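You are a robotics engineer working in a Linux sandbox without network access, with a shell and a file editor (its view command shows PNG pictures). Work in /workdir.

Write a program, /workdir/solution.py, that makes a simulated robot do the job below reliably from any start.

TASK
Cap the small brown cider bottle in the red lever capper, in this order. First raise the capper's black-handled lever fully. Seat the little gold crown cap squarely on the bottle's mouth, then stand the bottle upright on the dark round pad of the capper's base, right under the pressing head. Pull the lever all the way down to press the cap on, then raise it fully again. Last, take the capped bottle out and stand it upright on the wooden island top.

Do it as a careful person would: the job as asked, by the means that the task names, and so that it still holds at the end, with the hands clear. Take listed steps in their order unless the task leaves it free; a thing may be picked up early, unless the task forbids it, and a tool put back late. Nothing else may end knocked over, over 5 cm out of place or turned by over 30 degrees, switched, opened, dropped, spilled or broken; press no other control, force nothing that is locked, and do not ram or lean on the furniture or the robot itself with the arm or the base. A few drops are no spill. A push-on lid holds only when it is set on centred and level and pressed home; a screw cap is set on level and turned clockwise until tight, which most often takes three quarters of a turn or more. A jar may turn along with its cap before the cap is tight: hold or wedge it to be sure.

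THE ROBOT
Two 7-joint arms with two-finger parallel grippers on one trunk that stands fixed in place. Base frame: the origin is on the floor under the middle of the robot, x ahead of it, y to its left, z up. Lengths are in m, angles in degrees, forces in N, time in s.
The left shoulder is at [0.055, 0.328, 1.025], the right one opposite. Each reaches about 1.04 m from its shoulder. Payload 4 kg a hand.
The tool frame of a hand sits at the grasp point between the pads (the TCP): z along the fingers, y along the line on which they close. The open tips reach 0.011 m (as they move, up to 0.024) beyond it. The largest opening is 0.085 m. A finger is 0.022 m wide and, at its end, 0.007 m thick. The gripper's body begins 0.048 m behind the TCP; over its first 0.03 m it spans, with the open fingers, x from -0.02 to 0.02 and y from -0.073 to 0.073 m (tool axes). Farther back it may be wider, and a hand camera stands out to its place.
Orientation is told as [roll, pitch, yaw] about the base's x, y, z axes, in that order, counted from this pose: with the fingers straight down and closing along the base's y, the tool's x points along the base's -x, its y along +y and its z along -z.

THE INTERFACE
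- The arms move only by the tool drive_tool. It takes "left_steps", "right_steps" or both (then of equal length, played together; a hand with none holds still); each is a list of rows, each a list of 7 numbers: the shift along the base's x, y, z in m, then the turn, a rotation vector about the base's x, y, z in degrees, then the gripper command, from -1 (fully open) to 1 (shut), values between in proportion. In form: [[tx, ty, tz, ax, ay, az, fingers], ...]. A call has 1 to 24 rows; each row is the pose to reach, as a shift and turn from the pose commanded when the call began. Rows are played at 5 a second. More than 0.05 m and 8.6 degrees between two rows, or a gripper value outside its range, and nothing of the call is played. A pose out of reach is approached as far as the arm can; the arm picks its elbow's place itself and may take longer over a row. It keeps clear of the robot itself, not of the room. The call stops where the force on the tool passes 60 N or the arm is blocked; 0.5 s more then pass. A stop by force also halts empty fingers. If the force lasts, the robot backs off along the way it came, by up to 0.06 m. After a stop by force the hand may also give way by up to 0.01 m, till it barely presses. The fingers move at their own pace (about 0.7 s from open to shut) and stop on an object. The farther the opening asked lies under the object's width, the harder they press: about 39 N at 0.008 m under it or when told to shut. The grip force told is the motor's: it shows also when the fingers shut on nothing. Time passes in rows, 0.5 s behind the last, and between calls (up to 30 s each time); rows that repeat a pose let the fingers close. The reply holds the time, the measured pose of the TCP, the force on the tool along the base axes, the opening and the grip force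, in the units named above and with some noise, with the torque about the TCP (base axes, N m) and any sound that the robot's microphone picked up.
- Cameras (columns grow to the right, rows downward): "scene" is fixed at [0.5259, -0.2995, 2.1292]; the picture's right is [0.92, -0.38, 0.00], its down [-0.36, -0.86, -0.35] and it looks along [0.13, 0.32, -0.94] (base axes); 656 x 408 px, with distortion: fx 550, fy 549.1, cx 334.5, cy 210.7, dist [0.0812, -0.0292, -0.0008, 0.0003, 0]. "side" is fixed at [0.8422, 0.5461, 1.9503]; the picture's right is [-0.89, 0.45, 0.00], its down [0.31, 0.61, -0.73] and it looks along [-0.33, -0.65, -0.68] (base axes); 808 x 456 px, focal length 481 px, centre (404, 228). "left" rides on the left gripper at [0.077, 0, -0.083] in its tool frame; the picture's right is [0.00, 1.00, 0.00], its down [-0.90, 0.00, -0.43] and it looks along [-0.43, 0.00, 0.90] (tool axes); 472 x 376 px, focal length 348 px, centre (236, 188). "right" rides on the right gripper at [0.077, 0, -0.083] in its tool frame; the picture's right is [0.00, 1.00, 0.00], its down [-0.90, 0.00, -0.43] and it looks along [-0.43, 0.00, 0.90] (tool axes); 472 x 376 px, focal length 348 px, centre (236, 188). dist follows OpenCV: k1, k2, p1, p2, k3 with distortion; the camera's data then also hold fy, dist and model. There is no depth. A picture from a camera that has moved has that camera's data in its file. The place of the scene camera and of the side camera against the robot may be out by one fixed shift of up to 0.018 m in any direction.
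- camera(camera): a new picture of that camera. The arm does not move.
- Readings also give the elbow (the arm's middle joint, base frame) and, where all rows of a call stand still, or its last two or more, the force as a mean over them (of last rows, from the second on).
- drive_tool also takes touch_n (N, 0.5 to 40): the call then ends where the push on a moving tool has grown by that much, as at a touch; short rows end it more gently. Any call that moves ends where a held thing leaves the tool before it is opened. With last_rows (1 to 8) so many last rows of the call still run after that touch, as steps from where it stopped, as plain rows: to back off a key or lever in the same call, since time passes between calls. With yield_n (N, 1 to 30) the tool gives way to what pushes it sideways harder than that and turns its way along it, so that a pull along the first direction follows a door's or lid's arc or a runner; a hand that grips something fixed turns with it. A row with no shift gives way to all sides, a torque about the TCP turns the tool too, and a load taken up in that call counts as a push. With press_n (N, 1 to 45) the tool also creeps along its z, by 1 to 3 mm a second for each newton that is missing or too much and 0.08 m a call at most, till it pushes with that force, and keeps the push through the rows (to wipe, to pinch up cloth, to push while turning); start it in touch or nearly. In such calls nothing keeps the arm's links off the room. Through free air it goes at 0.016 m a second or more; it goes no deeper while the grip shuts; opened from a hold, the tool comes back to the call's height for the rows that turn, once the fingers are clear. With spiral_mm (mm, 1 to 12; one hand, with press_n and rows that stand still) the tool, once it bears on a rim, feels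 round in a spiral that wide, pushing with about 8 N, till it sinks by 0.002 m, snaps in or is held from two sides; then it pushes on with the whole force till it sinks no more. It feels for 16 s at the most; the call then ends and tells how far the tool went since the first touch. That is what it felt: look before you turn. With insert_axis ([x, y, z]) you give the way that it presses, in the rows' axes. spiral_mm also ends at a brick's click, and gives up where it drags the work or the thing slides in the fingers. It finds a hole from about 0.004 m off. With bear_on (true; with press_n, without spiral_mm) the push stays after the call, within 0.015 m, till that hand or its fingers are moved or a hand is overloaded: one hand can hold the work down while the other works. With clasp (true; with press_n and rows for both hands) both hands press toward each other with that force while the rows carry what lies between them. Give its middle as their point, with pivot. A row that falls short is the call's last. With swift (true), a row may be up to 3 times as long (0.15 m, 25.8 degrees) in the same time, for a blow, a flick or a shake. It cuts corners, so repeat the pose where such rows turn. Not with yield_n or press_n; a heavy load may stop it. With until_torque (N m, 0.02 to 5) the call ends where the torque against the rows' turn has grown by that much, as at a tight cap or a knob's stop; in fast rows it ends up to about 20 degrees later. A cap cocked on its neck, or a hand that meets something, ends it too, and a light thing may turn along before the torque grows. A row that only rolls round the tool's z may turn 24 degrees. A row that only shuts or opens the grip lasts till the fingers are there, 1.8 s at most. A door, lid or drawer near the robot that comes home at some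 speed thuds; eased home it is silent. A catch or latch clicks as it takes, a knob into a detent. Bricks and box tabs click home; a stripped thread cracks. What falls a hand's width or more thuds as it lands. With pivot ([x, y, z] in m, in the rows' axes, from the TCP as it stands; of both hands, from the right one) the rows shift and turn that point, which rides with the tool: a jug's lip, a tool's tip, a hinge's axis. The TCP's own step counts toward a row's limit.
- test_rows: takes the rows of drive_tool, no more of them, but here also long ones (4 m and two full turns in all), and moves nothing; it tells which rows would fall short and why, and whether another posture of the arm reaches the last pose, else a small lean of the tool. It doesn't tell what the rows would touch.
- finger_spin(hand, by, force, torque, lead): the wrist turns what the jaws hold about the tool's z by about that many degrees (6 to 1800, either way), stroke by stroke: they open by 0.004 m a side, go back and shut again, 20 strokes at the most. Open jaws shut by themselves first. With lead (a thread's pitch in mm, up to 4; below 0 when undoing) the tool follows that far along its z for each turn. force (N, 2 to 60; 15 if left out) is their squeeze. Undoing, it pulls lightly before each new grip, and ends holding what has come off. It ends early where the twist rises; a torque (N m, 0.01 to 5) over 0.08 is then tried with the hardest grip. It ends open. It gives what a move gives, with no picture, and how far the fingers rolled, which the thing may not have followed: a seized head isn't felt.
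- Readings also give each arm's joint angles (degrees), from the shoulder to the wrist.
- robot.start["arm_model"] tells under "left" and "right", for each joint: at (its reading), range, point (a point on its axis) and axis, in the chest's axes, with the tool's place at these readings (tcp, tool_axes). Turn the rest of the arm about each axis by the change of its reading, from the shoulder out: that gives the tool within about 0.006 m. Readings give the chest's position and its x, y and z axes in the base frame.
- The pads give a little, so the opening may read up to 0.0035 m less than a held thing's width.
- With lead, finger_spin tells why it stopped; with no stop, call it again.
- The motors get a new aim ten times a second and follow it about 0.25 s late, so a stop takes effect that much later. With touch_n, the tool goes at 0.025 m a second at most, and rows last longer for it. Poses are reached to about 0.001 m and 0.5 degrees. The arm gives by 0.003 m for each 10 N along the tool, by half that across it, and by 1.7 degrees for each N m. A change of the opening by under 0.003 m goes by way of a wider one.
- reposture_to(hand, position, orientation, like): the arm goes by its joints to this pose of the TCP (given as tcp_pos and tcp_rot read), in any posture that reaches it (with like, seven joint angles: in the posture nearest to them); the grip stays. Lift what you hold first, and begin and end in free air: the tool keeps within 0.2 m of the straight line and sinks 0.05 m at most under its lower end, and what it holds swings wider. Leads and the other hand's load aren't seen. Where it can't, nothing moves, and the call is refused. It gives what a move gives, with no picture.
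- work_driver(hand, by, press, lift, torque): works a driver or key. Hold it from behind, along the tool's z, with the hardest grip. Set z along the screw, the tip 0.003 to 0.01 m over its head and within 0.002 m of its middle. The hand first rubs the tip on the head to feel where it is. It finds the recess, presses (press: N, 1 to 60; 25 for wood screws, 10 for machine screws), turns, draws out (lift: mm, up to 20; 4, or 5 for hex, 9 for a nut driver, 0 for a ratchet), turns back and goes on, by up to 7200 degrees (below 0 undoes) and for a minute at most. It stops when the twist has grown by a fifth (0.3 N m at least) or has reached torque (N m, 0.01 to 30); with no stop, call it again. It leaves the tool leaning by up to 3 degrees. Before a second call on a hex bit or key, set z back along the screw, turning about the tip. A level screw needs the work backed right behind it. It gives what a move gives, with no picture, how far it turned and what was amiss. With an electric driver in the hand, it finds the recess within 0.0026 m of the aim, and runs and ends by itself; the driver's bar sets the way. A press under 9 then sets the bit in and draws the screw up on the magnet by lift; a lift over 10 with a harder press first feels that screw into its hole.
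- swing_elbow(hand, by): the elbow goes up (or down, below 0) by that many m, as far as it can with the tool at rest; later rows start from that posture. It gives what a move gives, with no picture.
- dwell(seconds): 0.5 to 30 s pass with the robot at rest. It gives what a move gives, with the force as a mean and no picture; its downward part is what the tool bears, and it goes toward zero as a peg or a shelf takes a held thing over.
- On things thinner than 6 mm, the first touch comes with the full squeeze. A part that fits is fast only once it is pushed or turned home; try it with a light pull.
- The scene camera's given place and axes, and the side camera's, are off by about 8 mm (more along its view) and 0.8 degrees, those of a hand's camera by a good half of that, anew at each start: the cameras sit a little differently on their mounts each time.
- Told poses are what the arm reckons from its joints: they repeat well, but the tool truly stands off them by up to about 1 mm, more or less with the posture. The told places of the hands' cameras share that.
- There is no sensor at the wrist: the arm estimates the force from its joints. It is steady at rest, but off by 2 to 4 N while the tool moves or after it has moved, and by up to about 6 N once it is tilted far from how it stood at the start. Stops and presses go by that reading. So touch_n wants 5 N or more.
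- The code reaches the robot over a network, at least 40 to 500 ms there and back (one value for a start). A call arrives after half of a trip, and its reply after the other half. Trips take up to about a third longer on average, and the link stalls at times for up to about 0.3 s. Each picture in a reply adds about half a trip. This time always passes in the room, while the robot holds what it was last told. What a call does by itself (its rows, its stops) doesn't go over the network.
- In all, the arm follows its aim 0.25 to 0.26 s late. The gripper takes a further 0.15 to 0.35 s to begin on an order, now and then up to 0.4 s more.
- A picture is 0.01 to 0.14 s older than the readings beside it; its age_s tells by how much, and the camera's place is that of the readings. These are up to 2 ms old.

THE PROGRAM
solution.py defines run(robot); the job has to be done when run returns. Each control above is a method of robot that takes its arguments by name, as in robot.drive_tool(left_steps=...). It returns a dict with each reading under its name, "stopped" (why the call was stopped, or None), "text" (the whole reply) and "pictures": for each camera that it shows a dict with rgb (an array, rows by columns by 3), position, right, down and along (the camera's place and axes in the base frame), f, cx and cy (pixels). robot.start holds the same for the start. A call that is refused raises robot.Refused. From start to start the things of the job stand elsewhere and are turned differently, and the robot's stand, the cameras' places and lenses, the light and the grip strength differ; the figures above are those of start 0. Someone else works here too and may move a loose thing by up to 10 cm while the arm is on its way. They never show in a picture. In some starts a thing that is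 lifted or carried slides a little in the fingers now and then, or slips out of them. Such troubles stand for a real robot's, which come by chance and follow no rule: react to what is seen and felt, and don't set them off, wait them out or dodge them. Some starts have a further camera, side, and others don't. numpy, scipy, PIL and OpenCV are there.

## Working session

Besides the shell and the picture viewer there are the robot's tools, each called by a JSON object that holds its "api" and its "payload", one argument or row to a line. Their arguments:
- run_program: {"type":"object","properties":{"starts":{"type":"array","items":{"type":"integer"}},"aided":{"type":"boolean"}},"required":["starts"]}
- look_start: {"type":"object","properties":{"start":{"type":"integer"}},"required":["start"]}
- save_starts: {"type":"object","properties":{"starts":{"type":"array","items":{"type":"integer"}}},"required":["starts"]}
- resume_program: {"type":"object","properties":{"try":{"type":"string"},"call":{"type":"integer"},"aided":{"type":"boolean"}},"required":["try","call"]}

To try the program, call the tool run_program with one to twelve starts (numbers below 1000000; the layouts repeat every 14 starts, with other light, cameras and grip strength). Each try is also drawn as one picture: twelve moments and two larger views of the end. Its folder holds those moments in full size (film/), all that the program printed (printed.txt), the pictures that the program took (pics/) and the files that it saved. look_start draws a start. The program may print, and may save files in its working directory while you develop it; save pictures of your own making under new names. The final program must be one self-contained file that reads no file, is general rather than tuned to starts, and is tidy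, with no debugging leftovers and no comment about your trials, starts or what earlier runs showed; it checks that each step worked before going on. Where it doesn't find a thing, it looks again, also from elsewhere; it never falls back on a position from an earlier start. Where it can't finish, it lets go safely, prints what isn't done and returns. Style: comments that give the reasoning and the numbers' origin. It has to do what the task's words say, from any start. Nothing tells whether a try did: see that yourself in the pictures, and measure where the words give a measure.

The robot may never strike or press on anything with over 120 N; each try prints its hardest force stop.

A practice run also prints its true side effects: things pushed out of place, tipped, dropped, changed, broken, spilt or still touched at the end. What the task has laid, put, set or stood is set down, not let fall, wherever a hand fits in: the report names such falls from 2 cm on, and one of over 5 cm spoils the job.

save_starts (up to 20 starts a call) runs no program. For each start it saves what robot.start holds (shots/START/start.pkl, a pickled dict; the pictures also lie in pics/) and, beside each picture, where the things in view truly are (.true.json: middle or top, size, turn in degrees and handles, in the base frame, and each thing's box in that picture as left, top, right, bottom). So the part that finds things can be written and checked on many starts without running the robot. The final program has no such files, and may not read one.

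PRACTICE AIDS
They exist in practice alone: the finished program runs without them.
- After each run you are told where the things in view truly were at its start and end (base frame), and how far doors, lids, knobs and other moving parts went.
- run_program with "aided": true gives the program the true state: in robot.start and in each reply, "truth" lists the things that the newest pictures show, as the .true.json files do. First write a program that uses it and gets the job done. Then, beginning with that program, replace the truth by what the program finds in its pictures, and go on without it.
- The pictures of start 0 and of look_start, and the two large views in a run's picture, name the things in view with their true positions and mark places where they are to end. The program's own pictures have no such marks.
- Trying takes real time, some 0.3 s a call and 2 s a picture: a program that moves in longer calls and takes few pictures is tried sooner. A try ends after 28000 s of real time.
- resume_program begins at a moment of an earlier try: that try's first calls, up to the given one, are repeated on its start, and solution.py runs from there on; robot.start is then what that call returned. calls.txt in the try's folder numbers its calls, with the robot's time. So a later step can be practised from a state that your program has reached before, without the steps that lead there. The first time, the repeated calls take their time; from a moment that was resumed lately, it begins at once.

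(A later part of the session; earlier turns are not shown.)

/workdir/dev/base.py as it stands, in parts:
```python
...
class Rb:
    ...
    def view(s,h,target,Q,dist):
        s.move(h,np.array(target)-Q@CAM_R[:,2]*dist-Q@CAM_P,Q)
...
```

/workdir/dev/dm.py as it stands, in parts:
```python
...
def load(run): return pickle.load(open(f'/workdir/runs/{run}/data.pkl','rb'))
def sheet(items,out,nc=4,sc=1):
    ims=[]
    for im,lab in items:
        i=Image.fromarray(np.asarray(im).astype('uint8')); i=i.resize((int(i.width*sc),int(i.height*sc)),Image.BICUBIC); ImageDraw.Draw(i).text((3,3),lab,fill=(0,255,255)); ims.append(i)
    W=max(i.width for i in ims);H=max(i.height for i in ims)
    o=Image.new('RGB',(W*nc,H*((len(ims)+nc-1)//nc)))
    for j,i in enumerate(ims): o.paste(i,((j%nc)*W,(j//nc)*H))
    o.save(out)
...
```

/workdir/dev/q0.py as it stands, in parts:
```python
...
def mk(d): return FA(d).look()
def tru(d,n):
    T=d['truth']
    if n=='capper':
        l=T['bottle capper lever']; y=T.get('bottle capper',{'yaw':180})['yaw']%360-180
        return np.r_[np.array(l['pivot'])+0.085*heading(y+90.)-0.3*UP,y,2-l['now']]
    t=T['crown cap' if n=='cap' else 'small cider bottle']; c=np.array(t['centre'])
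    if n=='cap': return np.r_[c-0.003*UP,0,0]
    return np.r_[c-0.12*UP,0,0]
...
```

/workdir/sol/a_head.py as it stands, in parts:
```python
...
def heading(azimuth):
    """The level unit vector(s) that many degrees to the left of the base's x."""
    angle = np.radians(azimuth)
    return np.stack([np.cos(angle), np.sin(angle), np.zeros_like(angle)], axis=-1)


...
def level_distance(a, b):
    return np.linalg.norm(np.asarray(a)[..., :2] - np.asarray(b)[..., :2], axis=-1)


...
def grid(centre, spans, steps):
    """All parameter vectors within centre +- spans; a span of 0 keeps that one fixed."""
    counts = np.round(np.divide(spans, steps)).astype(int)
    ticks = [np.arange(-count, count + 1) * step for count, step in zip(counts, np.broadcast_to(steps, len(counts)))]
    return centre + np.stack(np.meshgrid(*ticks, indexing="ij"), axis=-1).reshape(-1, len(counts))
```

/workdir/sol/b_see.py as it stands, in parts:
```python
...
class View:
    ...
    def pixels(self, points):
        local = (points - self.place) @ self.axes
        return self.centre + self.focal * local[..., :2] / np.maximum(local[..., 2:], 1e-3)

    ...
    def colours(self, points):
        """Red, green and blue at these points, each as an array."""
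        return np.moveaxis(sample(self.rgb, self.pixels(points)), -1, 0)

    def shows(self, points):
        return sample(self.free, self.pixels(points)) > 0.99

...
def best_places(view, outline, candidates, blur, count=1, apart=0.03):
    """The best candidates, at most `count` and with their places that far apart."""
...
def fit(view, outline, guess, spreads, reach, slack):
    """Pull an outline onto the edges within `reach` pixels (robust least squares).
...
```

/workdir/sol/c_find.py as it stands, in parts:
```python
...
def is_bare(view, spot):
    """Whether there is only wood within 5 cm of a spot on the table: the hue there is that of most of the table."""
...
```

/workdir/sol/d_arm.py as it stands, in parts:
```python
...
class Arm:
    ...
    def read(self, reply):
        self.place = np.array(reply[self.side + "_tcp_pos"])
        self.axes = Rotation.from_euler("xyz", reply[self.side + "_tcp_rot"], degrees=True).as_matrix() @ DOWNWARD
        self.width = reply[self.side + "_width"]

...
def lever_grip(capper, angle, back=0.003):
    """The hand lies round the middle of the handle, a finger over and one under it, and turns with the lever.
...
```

```bash
cd /workdir && cat > dev/q5.py <<'EOF'
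from q0 import *
import collections
R=collections.defaultdict(list); rng=np.random.default_rng(0)
def lev(view,capper,play,slack,reach):
    mid=np.r_[capper[:4],41]
    gs=sum((best_places(view,lever_outline,grid(mid,[p,p,0,0,52],[.003,.003,1,1,0.5]),1.5) for p in {0,play}),[])
    return max([fit(view,lever_outline,g,[.002,.002,0,0,2],reach,slack) for g in gs],key=lambda p:p[1])
for run in sorted(os.path.basename(p) for a in ('014','015') for p in glob.glob(f'/workdir/runs/{a}*')):
    D=load(run); cap=D[2]['fits'][0][2]
    for k,d in enumerate(D):
        if any(f[0]=='lever' for f in d['fits']):
            t=tru(D[5],'capper') if k==2 else tru(d,'capper'); v=mk(d)
            kind='survey' if k==2 else 'far' if 'lambda' in d['tag'] else ('low' if t[4]<0 else 'high')+('near' if np.linalg.norm(d['place']-lever_grip(t,t[4])[0])<.03 else 'back')
            if kind=='far' and d['place'][2]>1.4: continue
            for name,a in dict(p0=(0,0.0012,8),p9=(0.009,0.0012,8)).items():
                r,q=lev(v,cap,*a); R[kind,name].append((q,r[4]-t[4],*(r-t)[:2]*1e3,f'{run[9:]}:{k}'))
            if 'back' in kind:
              for j in range(3):
                off=heading(rng.uniform(0,360))*rng.uniform(.015,.06); p=cap+np.r_[off,0,0]
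                r,q=lev(v,p,0.009,0.0012,8)
                if q>.65 and level_distance(r,p)<.012: R[kind,'undetected'].append((q,r[4]-t[4],*(r-t)[:2]*1e3,f'{run[9:]}:{k}'))
for k in sorted(R):
    a=np.array([x[:4] for x in R[k]]); print(k,len(a),f'sup {a[:,0].min():.2f} ({R[k][a[:,0].argmin()][4]}) {np.median(a[:,0]):.2f} {a[:,0].max():.2f}',*[f'{n} {a[:,i].min():.1f} {a[:,i].max():.1f}' for i,n in ((1,'ang'),(2,'x'),(3,'y'))])
EOF
cd dev; time python q5.py
```

```text
('far', 'p0') 5 sup 0.59 (210:9) 0.62 0.65 ang 0.0 0.1 x -1.1 1.1 y -1.5 2.2
('far', 'p9') 5 sup 0.62 (210:9) 0.63 0.65 ang -0.0 0.1 x -1.2 1.1 y -1.8 2.2
('highback', 'p0') 40 sup 0.81 (204:28) 0.93 0.97 ang -0.3 0.1 x -2.8 4.2 y -3.4 1.2
('highback', 'p9') 40 sup 0.82 (202:28) 0.93 0.97 ang -0.3 0.1 x -4.3 4.1 y -3.4 1.4
('highnear', 'p0') 13 sup 0.62 (208:27) 1.00 1.00 ang -0.2 0.3 x -2.4 5.1 y -2.8 2.6
('highnear', 'p9') 13 sup 0.62 (208:27) 1.00 1.00 ang -0.2 0.3 x -2.4 5.1 y -2.8 2.6
('lowback', 'p0') 19 sup 0.84 (210:10) 0.95 1.00 ang -0.5 0.2 x -1.4 1.5 y -2.6 2.2
('lowback', 'p9') 19 sup 0.84 (210:10) 0.95 1.00 ang -0.5 0.2 x -1.4 1.5 y -2.6 2.2
('lowback', 'undetected') 9 sup 0.68 (202:5) 0.81 0.92 ang -2.3 0.2 x -52.3 39.0 y -47.1 3.0
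('lownear', 'p0') 14 sup 0.83 (205:6) 0.97 1.00 ang -0.5 0.2 x -3.0 -0.6 y -1.0 2.6
('lownear', 'p9') 14 sup 0.83 (205:6) 0.97 1.00 ang -0.5 0.2 x -3.0 -0.7 y -4.2 1.7
('survey', 'p0') 14 sup 0.35 (207:2) 0.65 0.82 ang -0.3 1.3 x -2.5 2.5 y -7.5 1.7
('survey', 'p9') 14 sup 0.35 (207:2) 0.65 0.85 ang -0.3 1.3 x -2.5 2.5 y -7.6 1.7
real	1m23.116s
user	1m22.706s
sys	0m5.802s
```

```bash
cd /workdir && cat > dev/q7.py <<'EOF'
from q0 import *
ims=[]
for run in sorted(os.path.basename(p) for a in sys.argv[1:] for p in glob.glob(f'/workdir/runs/{a}*')):
    D=load(run)
    for k,d in enumerate(D):
        if d['tag'].startswith('finder'):
            v=mk(d); edge=D[3]['fits'][0][2]; im=Image.fromarray(v.rgb.astype('uint8')); dr=ImageDraw.Draw(im); s=''
            for y in np.arange(-0.05,0.5,0.025):
                p=np.array([edge[0]+.08,y,edge[2]]); ok=is_bare(v,p); q=v.pixels(p); dr.ellipse([*(q-2),*(q+2)],fill=(0,200,0) if ok else (255,0,255)); s+='o' if ok else '.'
            print(run,s); ims.append((np.array(im),run))
sheet(ims[:12],'/tmp/s.png',4)
EOF
cd dev; python q7.py 014 015; cat /workdir/shots/*/pics/000_scene.true.json 2>/dev/null | python -c "
import sys,re
s=sys.stdin.read(); i=s.find('bottling island top'); print(s[i-20:i+400].replace('\n','').replace('  ',''))"
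```

```text
014_start154 ooooooooo....ooooooo..
014_start162 oooooooo...oooooooo...
015_start200 ooooooooo...ooooooo...
015_start201 oooooooo...oooooooo...
015_start202 oooooooo...oooooooo...
015_start203 oooooooooooooooooo....
015_start204 ooooooooo..ooooooo....
015_start205 .............oooooooo.
015_start206 oooooooooooooooooo....
015_start207 ..........oooooooo....
015_start208 oooooooooo.ooooooooo..
015_start209 oooooooo....oooooooo..
015_start211 oooooooooooooooooooo..
```

View /tmp/s.png

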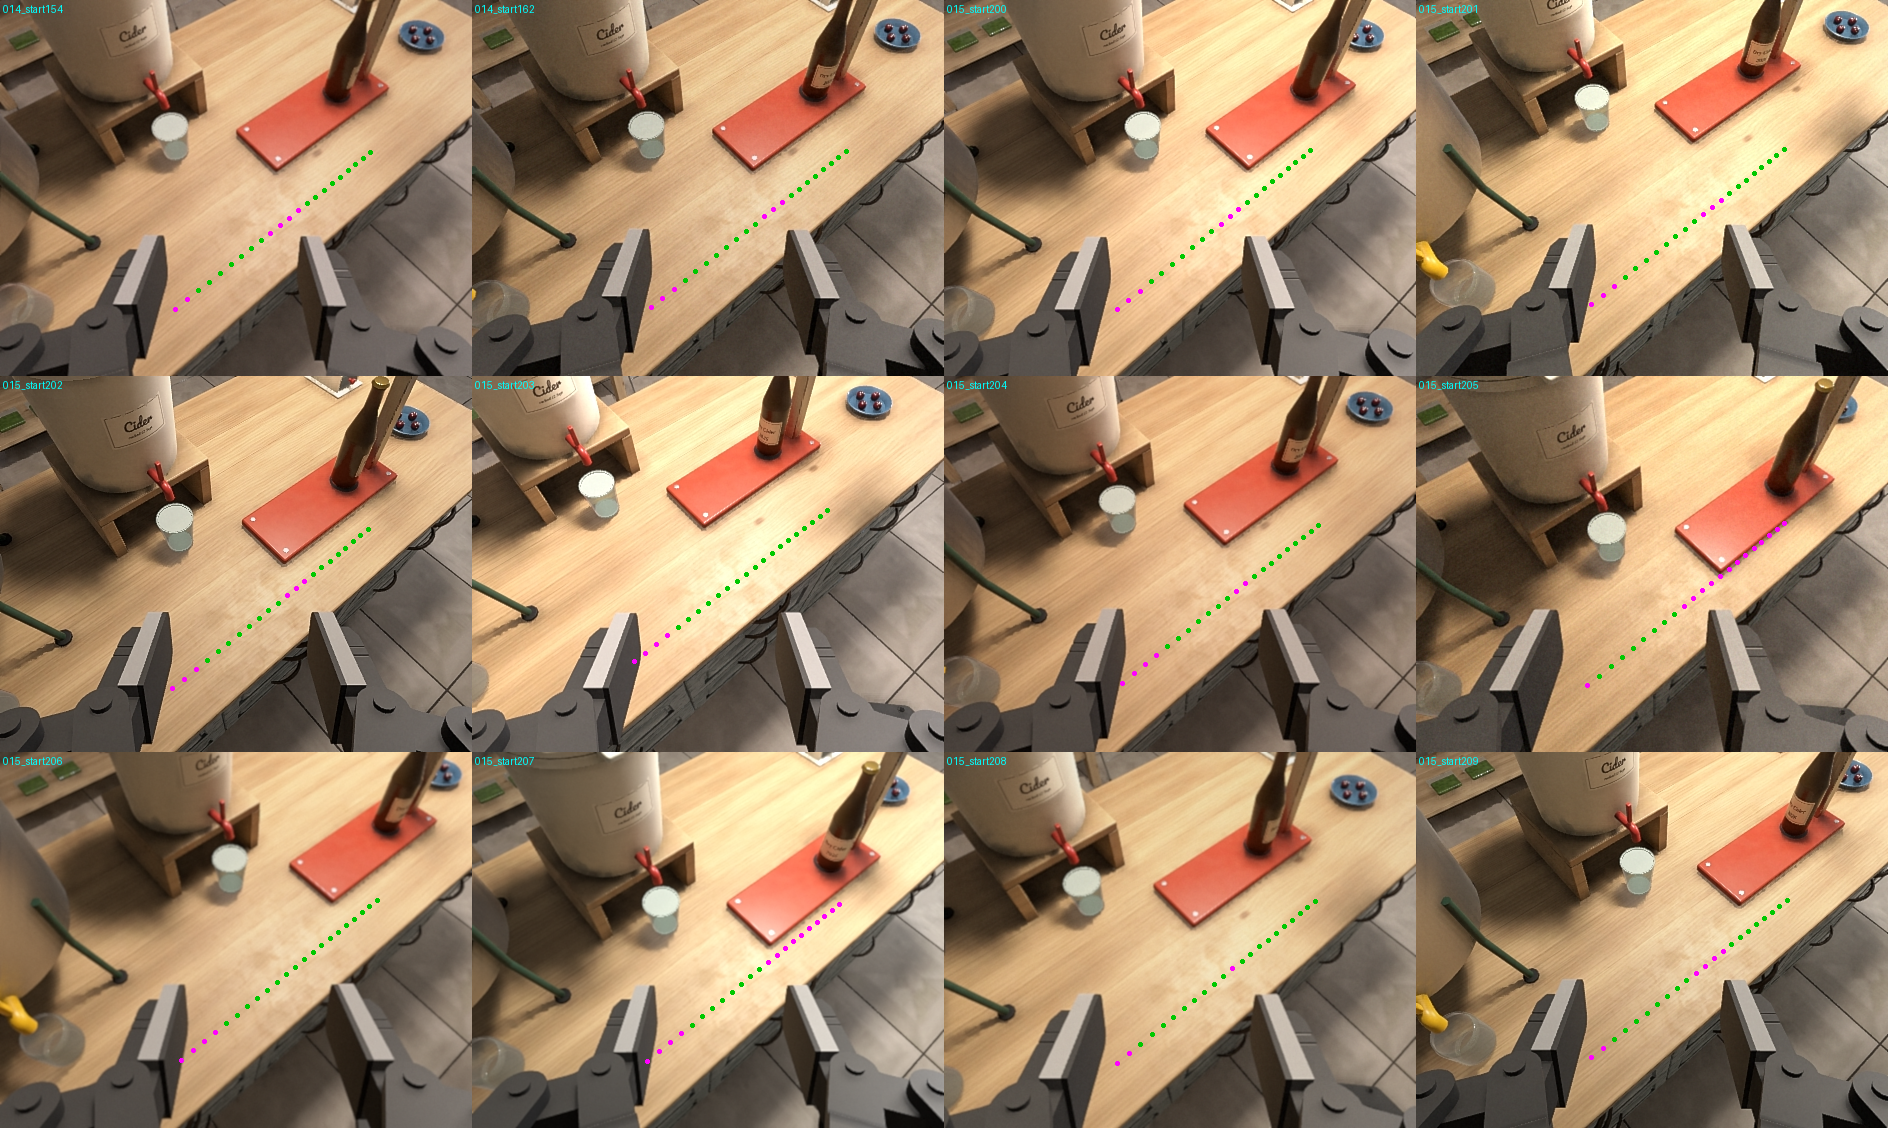

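```bash
cd /workdir && python - <<'EOF'
import pickle,glob
seen=set()
for p in sorted(glob.glob('/workdir/runs/015*/data.pkl')):
    T=pickle.load(open(p,'rb'))[-1]['truth']
    for k in ('bottling island top','bottle capper bottle stand'):
        t={a:b for a,b in T[k].items() if a not in('box','boxes')}
        if k.startswith('bottling') or not seen: print(p.split('/')[-2],t)
    seen.add(1)
EOF
cat > dev/q7.py <<'EOF'
from q0 import *
ims=[]
def rough(view, spot):
    ticks = np.arange(-0.05, 0.051, 0.01)
    points = spot + np.stack(np.meshgrid(ticks, ticks, [0]), axis=-1)[:, :, 0]
    shades = np.log(view.colours(points) + 15)
    return max(np.abs(np.diff(shades, axis=axis)).max() for axis in (1, 2)) if view.shows(points).all() else 9
for run in sorted(os.path.basename(p) for a in sys.argv[1:] for p in glob.glob(f'/workdir/runs/{a}*')):
    D=load(run)
    for k,d in enumerate(D):
        if d['tag'].startswith('finder'):
            v=mk(d); edge=D[3]['fits'][0][2]; im=Image.fromarray(v.rgb.astype('uint8')); dr=ImageDraw.Draw(im); s=[]
            for x in np.arange(.08,.4,.025):
              for y in np.arange(-0.05,0.6,0.025):
                p=np.array([edge[0]+x,y,edge[2]]); r=rough(v,p); q=v.pixels(p); dr.ellipse([*(q-1),*(q+1)],fill=(0,200,0) if r<.3 else (255,0,255)); s+=[f'{r*100:.0f}']*(x<.09 and y<.4)
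            print(run,*s); ims.append((np.array(im),run))
sheet(ims[:8],'/tmp/s.png',4)
EOF
cd dev; python q7.py 014 015
```

```text
Traceback (most recent call last):
  File "<stdin>", line 6, in <module>
KeyError: 'bottling island top'
Traceback (most recent call last):
  File "/workdir/dev/q7.py", line 15, in <module>
    p=np.array([edge[0]+x,y,edge[2]]); r=rough(v,p); q=v.pixels(p); dr.ellipse([*(q-1),*(q+1)],fill=(0,200,0) if r<.3 else (255,0,255)); s+=[f'{r*100:.0f}']*(x<.09 and y<.4)
                                                                                                                                            ~~~~~~~~~~~~~~~~^^~~~~~~~~~~~~~~~
TypeError: can't multiply sequence by non-int of type 'numpy.bool'
```

```bash
cd /workdir && python - <<'EOF'
import pickle,glob,json
T=pickle.load(open('/workdir/runs/015_start200/data.pkl','rb'))[-1]['truth']; print(list(T))
for f in sorted(glob.glob('/workdir/shots/*/pics/000_scene.true.json'))[:3]:
    j=json.load(open(f)); j=j if isinstance(j,list) else j.get('things',j)
    print(f,[t for t in j if 'island' in t['name'] or 'stand' in t['name']])
EOF
sed -i 's/\*(x<.09 and y<.4)/*int(x<.09 and y<.4)/' dev/q7.py; cd dev; python q7.py 014 015
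```

```text
['bottle capper lever', 'crown cap', 'small cider bottle mouth', 'small cider bottle', 'bottle capper bottle stand', 'bottling island', 'bottle capper', 'cider vat tap', 'tasting glass', 'bottling island middle top drawer', 'cider vat', 'cider vat lid', 'vat stand', 'cherry', 'bottling island right top drawer', 'cherry dish', 'empty honey jar', 'honey extractor honey gate']
/workdir/shots/0/pics/000_scene.true.json [{'name': 'bottle capper bottle stand', 'top': [0.77, -0.11, 0.88], 'size': [0.07, 0.07], 'yaw': -180.0}, {'name': 'bottling island', 'top': [0.6, 0.0, 0.86], 'size': [1.2, 0.13], 'yaw': 90.0}]
/workdir/shots/1/pics/000_scene.true.json [{'name': 'bottle capper bottle stand', 'top': [0.765, -0.11, 0.88], 'size': [0.07, 0.07], 'yaw': -180.0}, {'name': 'bottling island', 'top': [0.6, 0.0, 0.86], 'size': [1.2, 0.13], 'yaw': 90.0}]
/workdir/shots/10/pics/000_scene.true.json [{'name': 'bottle capper bottle stand', 'top': [0.73, -0.222, 0.88], 'size': [0.07, 0.07], 'yaw': -180.0}, {'name': 'bottling island', 'top': [0.6, -0.05, 0.86], 'size': [1.2, 0.13], 'yaw': 90.0}]
014_start154 10 8 10 8 7 6 12 900 900 900 900 900 900 900 14 11 10 8
014_start162 8 9 8 9 7 9 11 900 900 900 900 900 900 17 15 13 12 9
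015_start200 46 53 53 53 53 53 53 36 900 900 900 900 900 15 16 12 11 11
015_start201 8 10 7 6 12 15 900 900 900 900 900 900 900 13 11 11 12 10
015_start202 34 51 34 42 34 31 32 900 900 900 900 900 19 15 18 15 12 11
015_start203 13 12 12 9 9 8 9 9 10 15 17 15 17 15 15 13 13 10
015_start204 8 8 8 8 7 6 14 900 900 900 900 900 14 15 14 10 11 10
015_start205 52 58 64 70 82 100 106 900 900 900 900 900 900 900 17 12 11 11
015_start206 18 18 18 18 16 14 12 12 14 14 15 14 15 11 10 11 10 900
015_start207 59 53 61 60 69 80 93 900 900 900 900 900 14 12 14 10 10 900
015_start208 14 9 9 9 9 8 6 5 900 900 900 900 900 12 14 11 14 9
015_start209 38 31 32 31 32 23 13 900 900 900 900 900 900 12 12 12 11 10
015_start211 9 9 9 9 9 7 13 14 14 14 14 13 15 13 15 10 10 8
```

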